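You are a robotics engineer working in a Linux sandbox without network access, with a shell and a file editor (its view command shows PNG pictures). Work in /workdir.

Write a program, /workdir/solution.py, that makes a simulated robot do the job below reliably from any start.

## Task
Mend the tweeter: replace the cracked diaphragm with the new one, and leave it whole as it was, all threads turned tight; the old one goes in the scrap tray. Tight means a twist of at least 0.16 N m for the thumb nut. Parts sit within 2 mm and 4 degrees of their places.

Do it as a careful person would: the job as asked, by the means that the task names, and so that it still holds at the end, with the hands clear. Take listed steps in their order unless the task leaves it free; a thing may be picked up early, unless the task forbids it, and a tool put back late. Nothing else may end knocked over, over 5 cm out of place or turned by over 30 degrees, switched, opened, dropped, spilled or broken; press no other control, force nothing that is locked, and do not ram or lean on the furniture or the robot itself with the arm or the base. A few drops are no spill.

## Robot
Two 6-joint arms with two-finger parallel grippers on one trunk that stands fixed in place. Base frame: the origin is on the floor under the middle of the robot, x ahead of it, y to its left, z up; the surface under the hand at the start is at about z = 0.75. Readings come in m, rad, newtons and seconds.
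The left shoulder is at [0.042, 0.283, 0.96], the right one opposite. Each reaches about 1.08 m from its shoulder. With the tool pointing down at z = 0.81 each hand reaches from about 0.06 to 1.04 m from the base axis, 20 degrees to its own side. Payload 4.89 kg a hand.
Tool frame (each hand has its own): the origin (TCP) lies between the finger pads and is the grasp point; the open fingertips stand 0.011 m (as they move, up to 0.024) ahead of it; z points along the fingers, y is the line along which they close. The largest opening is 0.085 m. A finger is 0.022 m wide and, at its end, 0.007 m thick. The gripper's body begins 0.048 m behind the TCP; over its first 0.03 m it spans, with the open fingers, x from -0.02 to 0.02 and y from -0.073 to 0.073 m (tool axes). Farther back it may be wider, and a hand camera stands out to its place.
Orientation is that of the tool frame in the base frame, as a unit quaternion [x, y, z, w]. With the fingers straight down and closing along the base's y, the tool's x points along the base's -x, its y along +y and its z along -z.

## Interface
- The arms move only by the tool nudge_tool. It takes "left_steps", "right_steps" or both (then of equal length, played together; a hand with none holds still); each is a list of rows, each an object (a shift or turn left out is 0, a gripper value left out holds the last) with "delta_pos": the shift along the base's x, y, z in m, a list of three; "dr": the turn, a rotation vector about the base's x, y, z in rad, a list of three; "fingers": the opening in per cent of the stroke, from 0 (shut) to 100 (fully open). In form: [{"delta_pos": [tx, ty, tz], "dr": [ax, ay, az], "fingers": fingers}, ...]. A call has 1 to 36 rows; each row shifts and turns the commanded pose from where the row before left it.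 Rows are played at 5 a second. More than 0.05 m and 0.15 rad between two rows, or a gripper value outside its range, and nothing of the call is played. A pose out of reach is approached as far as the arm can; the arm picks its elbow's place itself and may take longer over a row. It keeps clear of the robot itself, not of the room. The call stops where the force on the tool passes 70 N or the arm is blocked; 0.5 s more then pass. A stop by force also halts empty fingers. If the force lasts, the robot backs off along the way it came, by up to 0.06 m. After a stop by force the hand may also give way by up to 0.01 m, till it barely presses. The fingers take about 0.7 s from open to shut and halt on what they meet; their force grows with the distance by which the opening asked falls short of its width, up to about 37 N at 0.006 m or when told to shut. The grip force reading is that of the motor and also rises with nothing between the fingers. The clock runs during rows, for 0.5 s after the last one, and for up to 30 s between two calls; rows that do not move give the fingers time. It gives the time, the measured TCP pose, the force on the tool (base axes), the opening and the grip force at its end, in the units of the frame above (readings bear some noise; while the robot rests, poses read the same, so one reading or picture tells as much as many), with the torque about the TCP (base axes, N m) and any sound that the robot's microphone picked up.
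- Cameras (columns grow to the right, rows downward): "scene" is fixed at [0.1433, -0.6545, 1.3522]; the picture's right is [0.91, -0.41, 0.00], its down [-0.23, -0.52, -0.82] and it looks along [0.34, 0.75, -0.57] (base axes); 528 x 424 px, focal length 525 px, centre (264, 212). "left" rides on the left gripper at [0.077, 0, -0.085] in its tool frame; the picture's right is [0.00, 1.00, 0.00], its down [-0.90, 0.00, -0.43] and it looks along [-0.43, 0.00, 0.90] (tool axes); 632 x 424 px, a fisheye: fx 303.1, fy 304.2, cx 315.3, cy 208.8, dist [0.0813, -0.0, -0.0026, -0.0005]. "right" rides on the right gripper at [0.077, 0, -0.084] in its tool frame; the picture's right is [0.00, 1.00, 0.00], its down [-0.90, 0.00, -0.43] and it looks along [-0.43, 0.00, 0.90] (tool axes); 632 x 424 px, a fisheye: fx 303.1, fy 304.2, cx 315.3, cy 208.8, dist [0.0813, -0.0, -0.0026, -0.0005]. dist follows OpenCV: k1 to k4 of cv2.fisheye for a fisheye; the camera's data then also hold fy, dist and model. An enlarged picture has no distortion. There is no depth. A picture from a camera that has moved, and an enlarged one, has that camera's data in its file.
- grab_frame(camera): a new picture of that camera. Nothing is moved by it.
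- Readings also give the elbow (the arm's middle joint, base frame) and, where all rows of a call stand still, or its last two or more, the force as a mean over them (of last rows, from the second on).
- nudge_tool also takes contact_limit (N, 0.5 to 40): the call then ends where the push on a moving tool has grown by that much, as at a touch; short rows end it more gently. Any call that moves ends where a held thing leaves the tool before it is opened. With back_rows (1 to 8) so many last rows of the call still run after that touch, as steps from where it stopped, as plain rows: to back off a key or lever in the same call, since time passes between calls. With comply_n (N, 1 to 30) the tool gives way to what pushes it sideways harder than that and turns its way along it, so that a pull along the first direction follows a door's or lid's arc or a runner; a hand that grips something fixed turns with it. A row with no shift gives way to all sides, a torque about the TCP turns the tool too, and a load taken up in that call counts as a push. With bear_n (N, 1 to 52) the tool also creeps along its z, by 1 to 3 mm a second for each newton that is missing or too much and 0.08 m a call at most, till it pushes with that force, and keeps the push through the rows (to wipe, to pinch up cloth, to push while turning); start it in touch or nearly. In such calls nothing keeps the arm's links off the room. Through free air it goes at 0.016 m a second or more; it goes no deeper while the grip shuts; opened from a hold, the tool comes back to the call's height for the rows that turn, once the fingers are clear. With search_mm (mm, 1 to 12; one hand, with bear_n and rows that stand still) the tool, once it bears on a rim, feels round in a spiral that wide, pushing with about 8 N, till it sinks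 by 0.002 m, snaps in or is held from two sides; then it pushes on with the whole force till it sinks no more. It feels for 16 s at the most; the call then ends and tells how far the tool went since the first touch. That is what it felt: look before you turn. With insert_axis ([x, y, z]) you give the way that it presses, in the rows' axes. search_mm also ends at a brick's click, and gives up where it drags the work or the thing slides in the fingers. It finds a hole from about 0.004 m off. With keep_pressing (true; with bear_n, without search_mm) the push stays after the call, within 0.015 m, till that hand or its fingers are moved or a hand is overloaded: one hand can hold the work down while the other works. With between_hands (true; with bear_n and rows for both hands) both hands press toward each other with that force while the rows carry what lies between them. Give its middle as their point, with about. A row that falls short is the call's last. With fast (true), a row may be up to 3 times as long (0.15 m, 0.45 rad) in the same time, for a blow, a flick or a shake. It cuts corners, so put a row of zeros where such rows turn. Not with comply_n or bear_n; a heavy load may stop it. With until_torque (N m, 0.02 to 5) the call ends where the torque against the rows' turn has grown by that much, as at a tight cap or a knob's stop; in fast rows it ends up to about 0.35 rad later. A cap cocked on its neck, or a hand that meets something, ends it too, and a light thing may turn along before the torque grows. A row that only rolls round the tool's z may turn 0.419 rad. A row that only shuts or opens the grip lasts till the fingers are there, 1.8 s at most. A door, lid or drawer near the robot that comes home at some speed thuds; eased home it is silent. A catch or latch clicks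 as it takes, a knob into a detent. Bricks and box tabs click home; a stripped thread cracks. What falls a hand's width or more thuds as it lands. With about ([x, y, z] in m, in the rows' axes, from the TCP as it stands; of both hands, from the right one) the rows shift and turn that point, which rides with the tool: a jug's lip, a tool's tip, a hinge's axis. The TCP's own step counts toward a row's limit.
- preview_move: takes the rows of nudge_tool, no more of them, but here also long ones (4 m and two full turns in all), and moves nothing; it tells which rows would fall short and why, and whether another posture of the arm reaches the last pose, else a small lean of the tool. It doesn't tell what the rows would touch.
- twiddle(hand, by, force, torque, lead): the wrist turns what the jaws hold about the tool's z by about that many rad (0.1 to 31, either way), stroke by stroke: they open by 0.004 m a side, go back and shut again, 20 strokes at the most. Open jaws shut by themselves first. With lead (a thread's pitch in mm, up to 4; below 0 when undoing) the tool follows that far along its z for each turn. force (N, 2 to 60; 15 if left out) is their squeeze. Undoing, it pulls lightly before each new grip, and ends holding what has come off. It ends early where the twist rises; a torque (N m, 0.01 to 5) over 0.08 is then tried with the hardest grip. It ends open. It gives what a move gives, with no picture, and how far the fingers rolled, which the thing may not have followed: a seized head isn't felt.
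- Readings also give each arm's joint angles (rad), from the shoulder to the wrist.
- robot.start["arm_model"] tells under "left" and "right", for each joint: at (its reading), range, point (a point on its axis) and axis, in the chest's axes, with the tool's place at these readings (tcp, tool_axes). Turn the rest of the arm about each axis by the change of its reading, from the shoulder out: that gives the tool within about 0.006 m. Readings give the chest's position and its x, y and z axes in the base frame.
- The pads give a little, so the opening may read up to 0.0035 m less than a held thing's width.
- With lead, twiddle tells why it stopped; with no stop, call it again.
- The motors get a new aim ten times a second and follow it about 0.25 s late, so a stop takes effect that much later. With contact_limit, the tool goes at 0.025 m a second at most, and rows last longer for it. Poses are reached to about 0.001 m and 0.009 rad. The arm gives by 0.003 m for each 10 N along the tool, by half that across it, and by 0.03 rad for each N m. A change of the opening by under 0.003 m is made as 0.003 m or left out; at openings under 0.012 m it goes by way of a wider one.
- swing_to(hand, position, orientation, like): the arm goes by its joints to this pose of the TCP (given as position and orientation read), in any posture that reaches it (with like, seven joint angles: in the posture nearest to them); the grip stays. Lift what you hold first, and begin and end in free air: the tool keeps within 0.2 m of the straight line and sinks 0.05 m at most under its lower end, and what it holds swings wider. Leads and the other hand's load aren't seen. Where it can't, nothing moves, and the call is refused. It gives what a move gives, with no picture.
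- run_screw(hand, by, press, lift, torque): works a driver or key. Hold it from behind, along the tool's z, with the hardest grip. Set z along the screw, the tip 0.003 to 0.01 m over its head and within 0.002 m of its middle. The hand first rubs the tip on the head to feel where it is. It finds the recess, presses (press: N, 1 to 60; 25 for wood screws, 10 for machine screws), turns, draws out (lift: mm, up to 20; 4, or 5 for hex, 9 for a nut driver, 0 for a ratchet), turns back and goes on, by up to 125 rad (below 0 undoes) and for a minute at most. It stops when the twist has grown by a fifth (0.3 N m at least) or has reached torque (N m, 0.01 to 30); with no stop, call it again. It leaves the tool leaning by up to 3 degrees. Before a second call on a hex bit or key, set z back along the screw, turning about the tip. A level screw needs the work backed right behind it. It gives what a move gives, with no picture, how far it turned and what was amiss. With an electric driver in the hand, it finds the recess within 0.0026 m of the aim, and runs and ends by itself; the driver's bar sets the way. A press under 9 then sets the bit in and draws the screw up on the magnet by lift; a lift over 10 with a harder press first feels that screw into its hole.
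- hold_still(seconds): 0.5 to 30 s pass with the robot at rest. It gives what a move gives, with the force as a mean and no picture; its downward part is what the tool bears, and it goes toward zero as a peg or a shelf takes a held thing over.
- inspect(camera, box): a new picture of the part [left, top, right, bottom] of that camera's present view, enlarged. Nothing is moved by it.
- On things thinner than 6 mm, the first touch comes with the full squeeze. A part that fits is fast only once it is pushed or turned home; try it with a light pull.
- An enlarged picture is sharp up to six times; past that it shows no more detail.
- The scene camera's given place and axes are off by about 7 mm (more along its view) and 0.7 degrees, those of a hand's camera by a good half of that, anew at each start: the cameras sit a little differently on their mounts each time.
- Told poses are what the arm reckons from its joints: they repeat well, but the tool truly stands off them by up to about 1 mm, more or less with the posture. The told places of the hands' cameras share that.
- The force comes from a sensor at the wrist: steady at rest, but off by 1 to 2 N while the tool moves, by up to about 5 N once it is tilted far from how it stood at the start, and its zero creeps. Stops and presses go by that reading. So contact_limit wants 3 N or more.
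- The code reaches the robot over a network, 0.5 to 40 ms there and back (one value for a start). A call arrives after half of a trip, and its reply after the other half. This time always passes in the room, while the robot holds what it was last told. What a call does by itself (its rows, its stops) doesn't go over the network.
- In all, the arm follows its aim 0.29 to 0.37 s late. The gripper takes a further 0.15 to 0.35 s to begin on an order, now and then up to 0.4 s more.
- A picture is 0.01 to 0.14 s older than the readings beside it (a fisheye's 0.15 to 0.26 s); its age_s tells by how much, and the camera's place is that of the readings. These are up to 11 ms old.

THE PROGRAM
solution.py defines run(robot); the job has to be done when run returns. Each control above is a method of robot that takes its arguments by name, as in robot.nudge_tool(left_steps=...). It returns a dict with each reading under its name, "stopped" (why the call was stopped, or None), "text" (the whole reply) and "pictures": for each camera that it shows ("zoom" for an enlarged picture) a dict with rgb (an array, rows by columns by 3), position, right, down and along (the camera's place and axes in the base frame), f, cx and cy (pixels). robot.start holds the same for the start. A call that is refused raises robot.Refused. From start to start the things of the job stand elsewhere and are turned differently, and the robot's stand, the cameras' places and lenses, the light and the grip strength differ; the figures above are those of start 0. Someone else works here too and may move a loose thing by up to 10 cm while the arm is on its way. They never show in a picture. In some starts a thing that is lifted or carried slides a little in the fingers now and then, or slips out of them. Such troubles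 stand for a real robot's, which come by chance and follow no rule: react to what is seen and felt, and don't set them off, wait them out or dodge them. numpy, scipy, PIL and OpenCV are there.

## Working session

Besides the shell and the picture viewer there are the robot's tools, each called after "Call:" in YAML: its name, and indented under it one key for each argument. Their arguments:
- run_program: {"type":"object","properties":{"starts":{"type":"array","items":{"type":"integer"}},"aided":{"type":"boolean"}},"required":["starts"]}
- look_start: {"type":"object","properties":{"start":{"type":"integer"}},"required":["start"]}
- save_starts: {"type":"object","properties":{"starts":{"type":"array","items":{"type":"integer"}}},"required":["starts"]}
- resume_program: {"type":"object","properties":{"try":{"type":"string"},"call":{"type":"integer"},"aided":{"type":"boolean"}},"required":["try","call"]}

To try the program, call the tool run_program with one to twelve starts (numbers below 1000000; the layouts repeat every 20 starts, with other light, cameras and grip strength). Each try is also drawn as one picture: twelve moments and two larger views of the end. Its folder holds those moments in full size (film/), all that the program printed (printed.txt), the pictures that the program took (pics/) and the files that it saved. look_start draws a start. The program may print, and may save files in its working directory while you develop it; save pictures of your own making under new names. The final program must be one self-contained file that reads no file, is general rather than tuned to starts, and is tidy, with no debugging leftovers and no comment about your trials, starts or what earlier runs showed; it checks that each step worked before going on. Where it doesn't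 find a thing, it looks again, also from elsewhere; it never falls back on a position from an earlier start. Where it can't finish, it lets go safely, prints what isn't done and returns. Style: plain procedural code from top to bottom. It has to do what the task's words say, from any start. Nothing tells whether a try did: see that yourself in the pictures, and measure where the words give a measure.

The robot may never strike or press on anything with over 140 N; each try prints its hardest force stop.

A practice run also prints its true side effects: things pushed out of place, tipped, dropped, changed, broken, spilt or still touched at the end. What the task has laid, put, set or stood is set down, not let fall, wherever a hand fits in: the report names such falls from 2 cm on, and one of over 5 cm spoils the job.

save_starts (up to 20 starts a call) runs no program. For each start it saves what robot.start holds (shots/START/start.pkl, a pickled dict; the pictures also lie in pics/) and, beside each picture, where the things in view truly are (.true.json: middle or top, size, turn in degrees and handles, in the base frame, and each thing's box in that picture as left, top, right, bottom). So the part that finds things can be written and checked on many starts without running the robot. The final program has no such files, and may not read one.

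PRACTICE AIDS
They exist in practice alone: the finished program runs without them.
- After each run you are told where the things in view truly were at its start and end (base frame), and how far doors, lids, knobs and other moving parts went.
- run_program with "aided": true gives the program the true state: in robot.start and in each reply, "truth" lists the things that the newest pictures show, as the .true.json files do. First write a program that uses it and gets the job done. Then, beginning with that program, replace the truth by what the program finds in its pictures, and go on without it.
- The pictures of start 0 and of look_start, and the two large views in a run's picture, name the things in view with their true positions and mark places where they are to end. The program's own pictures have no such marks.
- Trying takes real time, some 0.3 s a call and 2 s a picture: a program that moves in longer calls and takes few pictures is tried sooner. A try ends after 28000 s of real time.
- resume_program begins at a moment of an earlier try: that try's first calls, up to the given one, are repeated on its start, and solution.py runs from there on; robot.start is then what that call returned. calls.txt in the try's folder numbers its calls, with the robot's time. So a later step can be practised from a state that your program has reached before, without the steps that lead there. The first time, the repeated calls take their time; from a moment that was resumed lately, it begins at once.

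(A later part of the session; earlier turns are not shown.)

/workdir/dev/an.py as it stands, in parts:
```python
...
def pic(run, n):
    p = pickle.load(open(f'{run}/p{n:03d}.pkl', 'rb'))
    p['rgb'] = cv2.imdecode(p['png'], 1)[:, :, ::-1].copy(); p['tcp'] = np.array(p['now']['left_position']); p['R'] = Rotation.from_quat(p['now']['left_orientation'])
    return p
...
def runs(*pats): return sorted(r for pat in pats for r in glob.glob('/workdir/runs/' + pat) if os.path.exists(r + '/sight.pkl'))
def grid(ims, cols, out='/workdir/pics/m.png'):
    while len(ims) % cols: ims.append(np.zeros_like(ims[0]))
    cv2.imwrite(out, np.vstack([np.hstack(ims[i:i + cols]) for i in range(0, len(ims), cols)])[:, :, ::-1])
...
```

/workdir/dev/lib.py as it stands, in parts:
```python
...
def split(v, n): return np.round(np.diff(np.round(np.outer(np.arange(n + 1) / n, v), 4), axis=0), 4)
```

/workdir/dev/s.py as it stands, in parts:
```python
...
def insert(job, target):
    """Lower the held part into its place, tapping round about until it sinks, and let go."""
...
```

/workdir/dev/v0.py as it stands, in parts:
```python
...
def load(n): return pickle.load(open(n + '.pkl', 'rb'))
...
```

```bash
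cd /workdir && cat dev/moves.py; python3 dev/moves.py '01[3-9]*' '02*' 2>&1 | cut -c1-220
```

```text
import sys; sys.path.insert(0,'/workdir/dev')
from an import *
names=('new diaphragm','spacer ring','damping pad','tweeter cover','scrap tray','tweeter magnet','cracked diaphragm')
for run in runs(*sys.argv[1:]):
    last={}
    for f in sorted(glob.glob(run+'/p[0-9]*.pkl')):
        p=pickle.load(open(f,'rb')); n=int(f[-7:-4])
        for t in p['truth'] or []:
            if t['name'] in names and 'centre' in t:
                c=np.array(t['centre']); k=t['name']
                if k in last and abs(c[2]-last[k][0][2])<0.012 and np.linalg.norm(c-last[k][0])>0.01 and t['foot_top_z'][0]<0.766:
                    print(run.split('/')[-1],k,last[k][0].tolist(),'->',c.tolist(),'d %.3f'%np.linalg.norm(c-last[k][0]),'between',last[k][1:],(n,p['now']['t'],'/'.join(p['stack'][-3:]),np.round(p['now']['left_position'],2).tolist()))
                last[k]=(c,n,p['now']['t'],'/'.join(p['stack'][-3:]),np.round(p['now']['left_position'],2).tolist())
013_start42 spacer ring [0.364, 0.344, 0.767] -> [0.456, 0.339, 0.767] d 0.092 between (38, 475.1, 'put_on/fetch/look_from_above', [0.36, 0.34, 0.92]) (39, 495.7, 'put_on/find_magnet/look_from_above', [0.39, 0.08, 0.92])
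019_start29 new diaphragm [0.387, 0.002, 0.768] -> [0.402, 0.038, 0.768] d 0.039 between (35, 483.8, 'fetch/reach_for/look_from_above', [0.39, 0.0, 0.92]) (36, 501.2, 'search', [0.39, 0.0, 0.97])
019_start30 new diaphragm [0.387, 0.002, 0.768] -> [0.405, 0.026, 0.768] d 0.030 between (40, 476.3, 'fetch/reach_for/look_from_above', [0.39, 0.0, 0.92]) (41, 493.4, 'search', [0.39, 0.0, 0.97])
019_start31 damping pad [0.412, 0.38, 0.766] -> [0.354, 0.405, 0.766] d 0.063 between (48, 546.8, 'fetch/reach_for/look_from_above', [0.41, 0.38, 0.92]) (49, 568.5, 'search', [0.41, 0.38, 0.97])
019_start33 tweeter cover [0.34, 0.28, 0.784] -> [0.289, 0.294, 0.784] d 0.053 between (46, 543.7, 'fetch/reach_for/look_from_above', [0.41, 0.22, 0.92]) (47, 559.4, 'insert/hold_over/in_hand', [0.34, 0.13, 0.89])
019_start34 spacer ring [0.342, 0.401, 0.767] -> [0.289, 0.417, 0.767] d 0.055 between (42, 502.8, 'fetch/reach_for/look_from_above', [0.34, 0.4, 0.92]) (43, 522.9, 'search', [0.34, 0.4, 0.97])
019_start40 tweeter cover [0.441, 0.18, 0.784] -> [0.456, 0.258, 0.784] d 0.079 between (47, 543.7, 'fetch/reach_for/look_from_above', [0.37, 0.26, 0.92]) (48, 557.9, 'insert/hold_over/in_hand', [0.44, 0.03, 0.89])
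020_start42 tweeter cover [0.391, 0.229, 0.784] -> [0.345, 0.335, 0.784] d 0.116 between (36, 468.7, 'fetch/reach_for/look_from_above', [0.39, 0.23, 0.92]) (37, 487.1, '', [0.39, 0.08, 1.06])
020_start42 spacer ring [0.435, 0.156, 0.767] -> [0.444, 0.171, 0.767] d 0.017 between (52, 598.9, 'fetch/reach_for/look_from_above', [0.43, 0.16, 0.92]) (53, 619.7, '', [0.39, 0.08, 1.06])
020_start42 new diaphragm [0.437, -0.048, 0.768] -> [0.427, 0.255, 0.768] d 0.303 between (58, 651.2, 'fetch/reach_for/look_from_above', [0.44, -0.05, 0.92]) (59, 674.9, '', [0.39, 0.08, 1.06])
020_start42 new diaphragm [0.427, 0.255, 0.768] -> [0.388, 0.231, 0.772] d 0.046 between (61, 680.4, 'fetch/reach_for/look_from_above', [0.43, 0.26, 0.92]) (62, 700.7, '', [0.39, 0.08, 1.06])
020_start45 damping pad [0.408, 0.249, 0.766] -> [0.404, 0.218, 0.766] d 0.031 between (48, 580.0, 'fetch/reach_for/look_from_above', [0.41, 0.25, 0.92]) (49, 599.4, '', [0.39, 0.13, 1.06])
020_start45 spacer ring [0.453, 0.276, 0.767] -> [0.432, 0.222, 0.775] d 0.058 between (54, 629.7, 'fetch/reach_for/look_from_above', [0.45, 0.28, 0.92]) (55, 650.5, '', [0.39, 0.13, 1.06])
020_start45 new diaphragm [0.437, 0.002, 0.768] -> [0.401, 0.298, 0.768] d 0.298 between (64, 707.0, 'fetch/reach_for/look_from_above', [0.44, 0.0, 0.92]) (65, 727.2, '', [0.39, 0.13, 1.06])
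020_start45 new diaphragm [0.401, 0.298, 0.768] -> [0.397, 0.242, 0.777] d 0.057 between (67, 732.6, 'fetch/reach_for/look_from_above', [0.4, 0.3, 0.92]) (68, 751.2, '', [0.39, 0.13, 1.06])
020_start45 spacer ring [0.432, 0.222, 0.775] -> [0.439, 0.213, 0.774] d 0.011 between (67, 732.6, 'fetch/reach_for/look_from_above', [0.4, 0.3, 0.92]) (68, 751.2, '', [0.39, 0.13, 1.06])
022_start55 tweeter cover [0.342, 0.33, 0.784] -> [0.307, 0.292, 0.784] d 0.052 between (41, 510.7, 'fetch/reach_for/look_from_above', [0.26, 0.38, 0.92]) (42, 525.1, 'insert/hold_over/in_hand', [0.34, 0.18, 0.9])
023_start75 spacer ring [0.4, 0.443, 0.767] -> [0.32, 0.461, 0.767] d 0.082 between (40, 513.7, 'fetch/reach_for/look_from_above', [0.4, 0.44, 0.92]) (41, 534.6, 'search', [0.4, 0.44, 0.97])
```

```bash
cd /workdir/dev && python3 - <<'E'
from an import *
r='/workdir/runs/023_start68'
ims=[]
for n in (71,72,73,74):
    p=pic(r,n); im=p['rgb']; print(n,im.shape,[ (t['name'],t['centre'],t['tilt'],t['yaw']) for t in p['truth'] if t['name']=='thumb nut'])
    ims.append(cv2.resize(im,(630,int(630*im.shape[0]/im.shape[1]))) if im.shape[0]!=im.shape[1] else cv2.resize(im,(630,630)))
h=max(i.shape[0] for i in ims)
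ims=[np.vstack([i,np.zeros((h-i.shape[0],630,3),np.uint8)]) for i in ims]
grid(ims,2)
E
```

```text
71 (632, 632, 3) [('thumb nut', [0.379, 0.13, 0.846], 0, 178.0), ('thumb nut', [0.322, 0.016, 0.77], 0, -159.0), ('thumb nut', [0.281, -0.018, 0.77], 0, -159.0)]
72 (424, 632, 3) [('thumb nut', [0.379, 0.13, 0.846], 0, 178.0), ('thumb nut', [0.403, -0.032, 0.77], 180, -109.0), ('thumb nut', [0.281, -0.018, 0.77], 0, -159.0)]
73 (632, 632, 3) [('thumb nut', [0.379, 0.13, 0.846], 0, 178.0), ('thumb nut', [0.403, -0.032, 0.77], 180, -109.0), ('thumb nut', [0.281, -0.018, 0.77], 0, -159.0)]
74 (632, 632, 3) [('thumb nut', [0.379, 0.13, 0.846], 0, 178.0), ('thumb nut', [0.403, -0.032, 0.77], 180, -109.0), ('thumb nut', [0.281, -0.018, 0.77], 0, -159.0)]
```

View /workdir/pics/m.png

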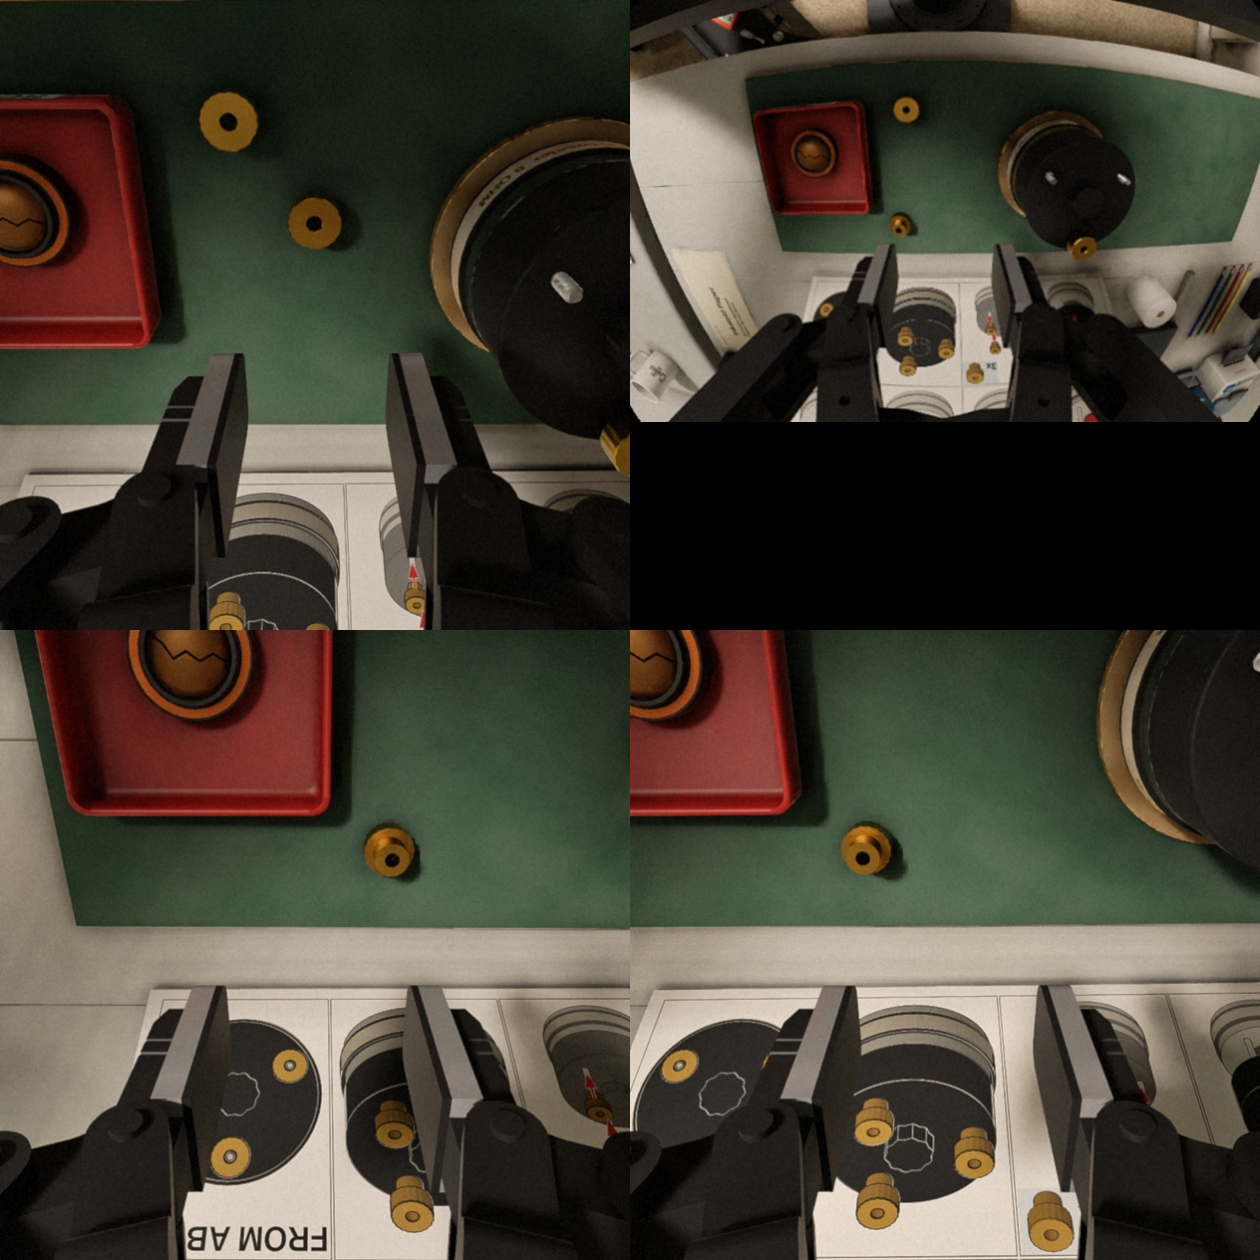

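```bash
cd /workdir && grep -l "TROUBLE in screw_on/fetch\|TROUBLE in put_nut_on\|nut is not where" runs/*/log.txt; ls runs | head -80 | tr '\n' ' '; grep -h "nut" runs/*/printed.txt | sort | uniq -c | sort -rn | head -20
```

```text
runs/013_start42/log.txt
runs/013_start5/log.txt
runs/023_start68/log.txt
013_start21 013_start42 013_start5 014_start21 015_start21 015_start22 015_start23 015_start24 016_start22 016_start23 016_start25 016_start26 016_start27 016_start28 017_start26 018_start26 019_start26 019_start29 019_start30 019_start31 019_start32 019_start33 019_start34 019_start35 019_start36 019_start37 019_start38 019_start40 020_start41 020_start42 020_start43 020_start44 020_start45 020_start56 020_start57 020_start58 021_start35 022_start46 022_start47 022_start48 022_start49 022_start50 022_start55 023_start66 023_start67 023_start68 023_start69 023_start74 023_start75       3 screw on nut 2: the nut was not found
      3 Stopped: could not fit the pad. Not done: fit the pad; fit the cover; screw on nut 1; screw on nut 2; screw on nut 3; make sure that nut 1 is tight; make sure that nut 2 is tight; make sure that nut 3 is tight
      2 tighten nut 1: it does not go into its place
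      2 find the things: the nuts were not seen well enough to calibrate the camera
      1 {'B': "row 2 (row 2: the arm would meet the robot's body; short by 0.04 m and 0.0 rad; no clear posture reaches the last pose from here; it does with the tool turned by [-0.017, 0.262, 0.0] rad about the base axes)", '.': "{'stopped': None, 'text': 'every row is in reach', 'every row is in reach': '', 'truth': [{'name': 'new diaphragm', 'centre': [0.387, 0.052, 0.768], 'size': [0.05, 0.05, 0.017], 'yaw': -90.0, 'tilt': 0, 'foot_top_z': [0.76, 0.777]}, {'name': 'tweeter cover', 'centre': [0.342, 0.18, 0.822], 'size': [0.1, 0.1, 0.049], 'yaw': -90.0, 'tilt': 0, 'foot_top_z': [0.798, 0.847]}, {'name': 'thumb nut', 'centre': [0.379, 0.18, 0.846], 'size': [0.023, 0.023, 0.021], 'yaw': -90.0, 'tilt': 0, 'foot_top_z': [0.836, 0.857]}, {'name': 'thumb nut', 'centre': [0.324, 0.212, 0.846], 'size': [0.023, 0.023, 0.021], 'yaw': -90.0, 'tilt': 0, 'foot_top_z': [0.836, 0.857]}, {'name': 'thumb nut', 'centre': [0.324, 0.148, 0.846], 'size': [0.023, 0.023, 0.021], 'yaw': -90.0, 'tilt': 0, 'foot_top_z': [0.836, 0.857]}, {'name': 'scrap tray', 'top': [0.327, -0.065, 0.764], 'size': [0.104, 0.104], 'yaw': -90.0}, {'name': 'tweeter magnet', 'centre': [0.342, 0.18, 0.804], 'size': [0.104, 0.104, 0.088], 'yaw': -90.0, 'tilt': 0, 'foot_top_z': [0.76, 0.848]}, {'name': 'repair work board', 'centre': [0.342, 0.18, 0.758], 'size': [0.64, 0.21, 0.016], 'yaw': -90.0, 'tilt': 0, 'foot_top_z': [0.75, 0.766]}, {'name': 'tweeter leaflet', 'centre': [0.551, 0.088, 0.881], 'size': [0.38, 0.157, 0.261], 'yaw': -90.0, 'tilt': 0, 'foot_top_z': [0.75, 1.011]}, {'name': 'scrap tray', 'centre': [0.327, -0.065, 0.772], 'size': [0.11, 0.11, 0.024], 'yaw': -90.0, 'tilt': 0, 'foot_top_z': [0.76, 0.784]}, {'name': 'paper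 roll', 'centre': [0.525, 0.355, 0.778], 'size': [0.052, 0.052, 0.057], 'yaw': 180.0, 'tilt': 0, 'foot_top_z': [0.75, 0.807]}, {'name': 'parcel', 'centre': [0.542, 0.87, 0.785], 'size': [0.15, 0.11, 0.07], 'yaw': -90.0, 'tilt': 0, 'foot_top_z': [0.75, 0.82]}, {'name': 'staple strip', 'centre': [0.53, 0.44, 0.755], 'size': [0.013, 0.06, 0.011], 'yaw': -90.0, 'tilt': 0, 'foot_top_z': [0.75, 0.761]}, {'name': 'label cassette', 'centre': [0.57, 0.67, 0.774], 'size': [0.086, 0.072, 0.048], 'yaw': -90.0, 'tilt': 0, 'foot_top_z': [0.75, 0.798]}], 'pictures': {}}", 'A': 'row 1, 2 (row 1: the arm would meet the other arm; short by 0.281 m and 0.925 rad; no clear posture reaches the last pose from here)', 'X': 'row 1, 2 (row 1: joint 3 at its end (1 is at the shoulder); short by 0.241 m and 0.733 rad; no clear posture reaches the last pose from here)'}
      1 screw on nut 3: the fingers did not close on it
      1 screw on nut 2: the fingers met something on the way down
      1 screw on nut 2: the fingers did not close on it
      1 screw on nut 2: it does not come off its stud
      1 screw on nut 1: it does not go into its place
      1 Stopped: could not take off the ring. Not done: take off the ring; scrap the cracked diaphragm; fit the new diaphragm; fit the ring; fit the pad; fit the cover; tighten nut 1; tighten nut 2; tighten nut 3
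      1 Stopped: could not take off the ring. Not done: take off the ring; scrap the cracked diaphragm; fit the new diaphragm; fit the ring; fit the pad; fit the cover; screw on nut 1; screw on nut 2; screw on nut 3; make sure that nut 1 is tight; make sure that nut 2 is tight; make sure that nut 3 is tight
      1 Stopped: could not take off the pad. Not done: take off the pad; take off the ring; scrap the cracked diaphragm; fit the new diaphragm; fit the ring; fit the pad; fit the cover; screw on nut 1; screw on nut 2; screw on nut 3; make sure that nut 1 is tight; make sure that nut 2 is tight; make sure that nut 3 is tight; make sure that the cracked diaphragm is in the tray
      1 Stopped: could not screw on nut 2. Not done: screw on nut 2; screw on nut 3; make sure that nut 1 is tight; make sure that nut 2 is tight; make sure that nut 3 is tight; make sure that the cracked diaphragm is in the tray
      1 Stopped: could not fit the ring. Not done: fit the ring; fit the pad; fit the cover; screw on nut 1; screw on nut 2; screw on nut 3; make sure that nut 1 is tight; make sure that nut 2 is tight; make sure that nut 3 is tight
      1 Stopped: could not find the things. Not done: find the things; undo nut 1; undo nut 2; undo nut 3; take off the cover; take off the pad; take off the ring; scrap the cracked diaphragm; fit the new diaphragm; fit the ring; fit the pad; fit the cover; screw on nut 1; screw on nut 2; screw on nut 3; make sure that nut 1 is tight; make sure that nut 2 is tight; make sure that nut 3 is tight
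```

```bash
cd /workdir && cat > dev/nmoves.py <<'E'
import sys; sys.path.insert(0,'/workdir/dev')
from an import *
for run in sorted(r for pat in sys.argv[1:] for r in glob.glob('/workdir/runs/'+pat)):
    last=None
    for f in sorted(glob.glob(run+'/p[0-9]*.pkl')):
        p=pickle.load(open(f,'rb')); n=int(f[-7:-4])
        cur=[t for t in p.get('truth') or [] if t['name']=='thumb nut' and 'centre' in t]
        if len(cur)==3:
            if last:
                gone=[t for t in last[0] if t['centre'][2]<0.776 and all(np.linalg.norm(np.subtract(t['centre'],u['centre']))>0.006 for u in cur)]
                new=[t for t in cur if t['centre'][2]<0.776 and all(np.linalg.norm(np.subtract(t['centre'],u['centre']))>0.006 for u in last[0])]
                if gone and new: print(run.split('/')[-1],last[1],n,[(t['centre'],t['tilt'],t['yaw']) for t in gone+new],last[2][-3:],p.get('stack',[])[-3:])
            last=(cur,n,p.get('stack',[]))
E
python3 dev/nmoves.py '013*' '01[4-9]*' '02[1-3]*' | cut -c1-260; grep -n "TROUBLE" -B8 -A8 runs/013_start42/log.txt runs/013_start5/log.txt | grep -i "nut" | cut -c1-250 | head -20
```

```text
023_start68 71 72 [([0.322, 0.016, 0.77], 0, -159.0), ([0.403, -0.032, 0.77], 180, -109.0)] ['fetch', 'reach_for', 'look_from_above'] ['search']
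runs/013_start42/log.txt-535-  put_nut_on/insert      t=703.8 d=[0.  0.  2.5] w=[0. 0. 0.]   -> p=[0.4283 0.0782 0.8858] q6=2.85 F=[-0.1, -0.8, -1.1] Tz=0.02 gap=0.0211 g=20.3  
runs/013_start42/log.txt-538-  put_nut_on/insert      t=707.3 d=[  0.    0.  -10.4] w=[0. 0. 0.]  [4] -> p=[0.4296 0.0781 0.8832] q6=2.848 F=[0.2, -0.2, -0.3] Tz=0.03 gap=0.0211 g=20.7 STOP stopped in row 6 (left hand): the force on the tool changed 
runs/013_start42/log.txt-539-  put_nut_on/insert      t=708.1 d=[0.  0.  2.7] w=[0. 0. 0.]   -> p=[0.4292 0.0784 0.8858] q6=2.848 F=[-0.2, -0.4, -1.3] Tz=0.02 gap=0.0211 g=20.2  
runs/013_start42/log.txt-541-  put_nut_on/insert      t=710.6 d=[  0.    0.  -10.4] w=[0. 0. 0.]  [4] -> p=[0.4308 0.0785 0.8832] q6=2.848 F=[0.5, -0.5, -0.1] Tz=0.02 gap=0.0211 g=20.4 STOP stopped in row 6 (left hand): the force on the tool changed 
runs/013_start42/log.txt-542-  put_nut_on/insert      t=711.5 d=[0.  0.  2.7] w=[0. 0. 0.]   -> p=[0.4308 0.0785 0.8859] q6=2.848 F=[0.0, -0.3, -1.1] Tz=0.01 gap=0.0211 g=20.7  
runs/013_start42/log.txt:543:TROUBLE in put_nut_on/insert it does not go into its place
runs/013_start42/log.txt-545-== put_nut_on [0] t 713.5
runs/013_start42/log.txt-549-  put_nut_on/insert      t=719.1 d=[0. 0. 0.] w=[0.    0.    2.377]   -> p=[0.4288 0.0809 0.9039] q6=2.847 F=[0.1, -0.8, -0.7] Tz=0.01 gap=0.0211 g=20.8  
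runs/013_start42/log.txt-550-  put_nut_on/insert      t=720.1 d=[0. 0. 0.] w=[0. 0. 0.]   -> p=[0.4288 0.0808 0.9038] q6=2.847 F=[0.2, -0.6, 0.0] Tz=0.01 gap=0.0211 g=20.2  
runs/013_start5/log.txt-530-  put_nut_on/insert      t=669.2 d=[  0.   0. -10.] w=[0. 0. 0.]  [4] -> p=[0.4317 0.127  0.8871] q6=2.85 F=[-0.3, -0.7, 0.5] Tz=0.0 gap=0.0212 g=17.1 STOP stopped in row 7 (left hand): the force on the tool changed by as 
runs/013_start5/log.txt-531-  put_nut_on/insert      t=670.2 d=[0.  0.  4.2] w=[0. 0. 0.]   -> p=[0.4314 0.127  0.8914] q6=2.85 F=[-0.5, 0.0, -1.6] Tz=0.0 gap=0.0212 g=17.3  
runs/013_start5/log.txt-533-  put_nut_on/insert      t=672.7 d=[  0.    0.  -10.5] w=[0. 0. 0.]  [4] -> p=[0.4321 0.128  0.8871] q6=2.847 F=[0.0, -0.1, -0.1] Tz=0.01 gap=0.0212 g=17.2 STOP stopped in row 6 (left hand): the force on the tool changed b
runs/013_start5/log.txt-534-  put_nut_on/insert      t=673.7 d=[0.  0.  4.2] w=[0. 0. 0.]   -> p=[0.432  0.1279 0.8912] q6=2.847 F=[0.4, -0.9, -0.9] Tz=0.0 gap=0.0212 g=18.0  
runs/013_start5/log.txt:535:TROUBLE in put_nut_on/insert it does not go into its place
runs/013_start5/log.txt-537-== put_nut_on [0] t 675.5
runs/013_start5/log.txt-541-  put_nut_on/insert      t=681.0 d=[0. 0. 0.] w=[0.    0.    2.476]   -> p=[0.4295 0.1294 0.9084] q6=2.852 F=[-0.9, -0.1, -0.9] Tz=0.01 gap=0.0212 g=17.5  
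runs/013_start5/log.txt-542-  put_nut_on/insert      t=682.0 d=[0. 0. 0.] w=[0. 0. 0.]   -> p=[0.4294 0.1293 0.9086] q6=2.852 F=[-0.8, -0.8, -1.0] Tz=0.01 gap=0.0212 g=17.3  
```

```bash
cd /workdir && python3 - <<'E'
import pickle,glob,json
f=sorted(glob.glob('shots/*/start.pkl'))[0]
s=pickle.load(open(f,'rb'))
m=s['arm_model']['left']
print(m if not isinstance(m,dict) else {k:(v if k!='joints' else [(j['range']) for j in v]) for k,v in m.items()})
E
python3 - <<'E'
import sys; sys.path.insert(0,'/workdir/dev')
from an import *
out=[]
for run in runs('020*','022_start46','023_start68'):
    for f in sorted(glob.glob(run+'/p[0-9]*.pkl')):
        p=pickle.load(open(f,'rb')); n=int(f[-7:-4])
        for t in p.get('truth') or []:
            if t['name']=='thumb nut' and t.get('tilt',0)>30 and np.linalg.norm(np.subtract(t['centre'][:2],p['now']['left_position'][:2]))<0.05 and p.get('model')!='fisheye': out.append((run[-11:],n,t['centre'],t['tilt'],t['yaw']))
print(len(out)); 
for o in out[:60:2]: print(o)
E
ls shots/0/pics start0/pics
```

```text
{'at': [0.13352, 0.40963, 0.0, 1.40586, 1.81165, 1.57237, 0.13212], 'range': [[-2.96706, 2.96706], [-1.65806, 1.95477], [0.0, 0.0], [0.03491, 2.86234], [-1.15192, 4.76475], [-2.96706, 2.96706], [-3.05433, 3.05433]], 'point': [[0.06, 0.42, 0.0], [0.0416, 0.2832, 0.0], [0.0416, 0.2832, 0.0], [0.2268, 0.3905, 0.3899], [0.6037, 0.3399, 0.2949], [0.5868, 0.214, 0.2949], [0.6856, 0.2009, 0.1945]], 'axis': [[0.0, 0.0, -1.0], [0.1332, 0.9911, 0.0], [0.0, 0.0, 0.0], [0.1332, 0.9911, 0.0], [-0.1332, -0.9911, 0.0], [0.9911, -0.1332, -0.0038], [0.0036, -0.0021, 1.0]], 'slides': [False, False, False, False, False, False, False], 'tcp': [0.6851, 0.2012, 0.0525], 'tool_axes': [[-1.0, 0.0015, 0.0036], [0.0015, 1.0, 0.0021], [-0.0036, 0.0021, -1.0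]]}
34
('020_start42', 58, [0.427, -0.01, 0.77], 180, -138.0)
('020_start57', 36, [0.443, 0.113, 0.847], 90, -83.0)
('022_start46', 92, [0.267, 0.122, 0.77], 180, 21.0)
('023_start68', 73, [0.403, -0.032, 0.77], 180, -109.0)
('023_start68', 78, [0.403, -0.032, 0.77], 180, -109.0)
('023_start68', 85, [0.403, -0.032, 0.77], 180, -109.0)
('023_start68', 90, [0.403, -0.032, 0.77], 180, -109.0)
('023_start68', 101, [0.403, -0.032, 0.77], 180, -109.0)
('023_start68', 106, [0.403, -0.032, 0.77], 180, -109.0)
('023_start68', 113, [0.403, -0.032, 0.77], 180, -109.0)
('023_start68', 118, [0.403, -0.032, 0.77], 180, -109.0)
('023_start68', 125, [0.403, -0.032, 0.77], 180, -109.0)
('023_start68', 130, [0.403, -0.032, 0.77], 180, -109.0)
('023_start68', 142, [0.403, -0.032, 0.77], 180, -109.0)
('023_start68', 149, [0.403, -0.032, 0.77], 180, -109.0)
('023_start68', 154, [0.403, -0.032, 0.77], 180, -109.0)
('023_start68', 159, [0.403, -0.032, 0.77], 180, -109.0)
shots/0/pics:
000_left.json
000_left.png
000_left.true.json
000_right.json
000_right.png
000_right.true.json
000_scene.json
000_scene.png
000_scene.true.json

start0/pics:
000_left.json
000_left.png
000_right.json
000_right.png
000_scene.json
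000_scene.png
```

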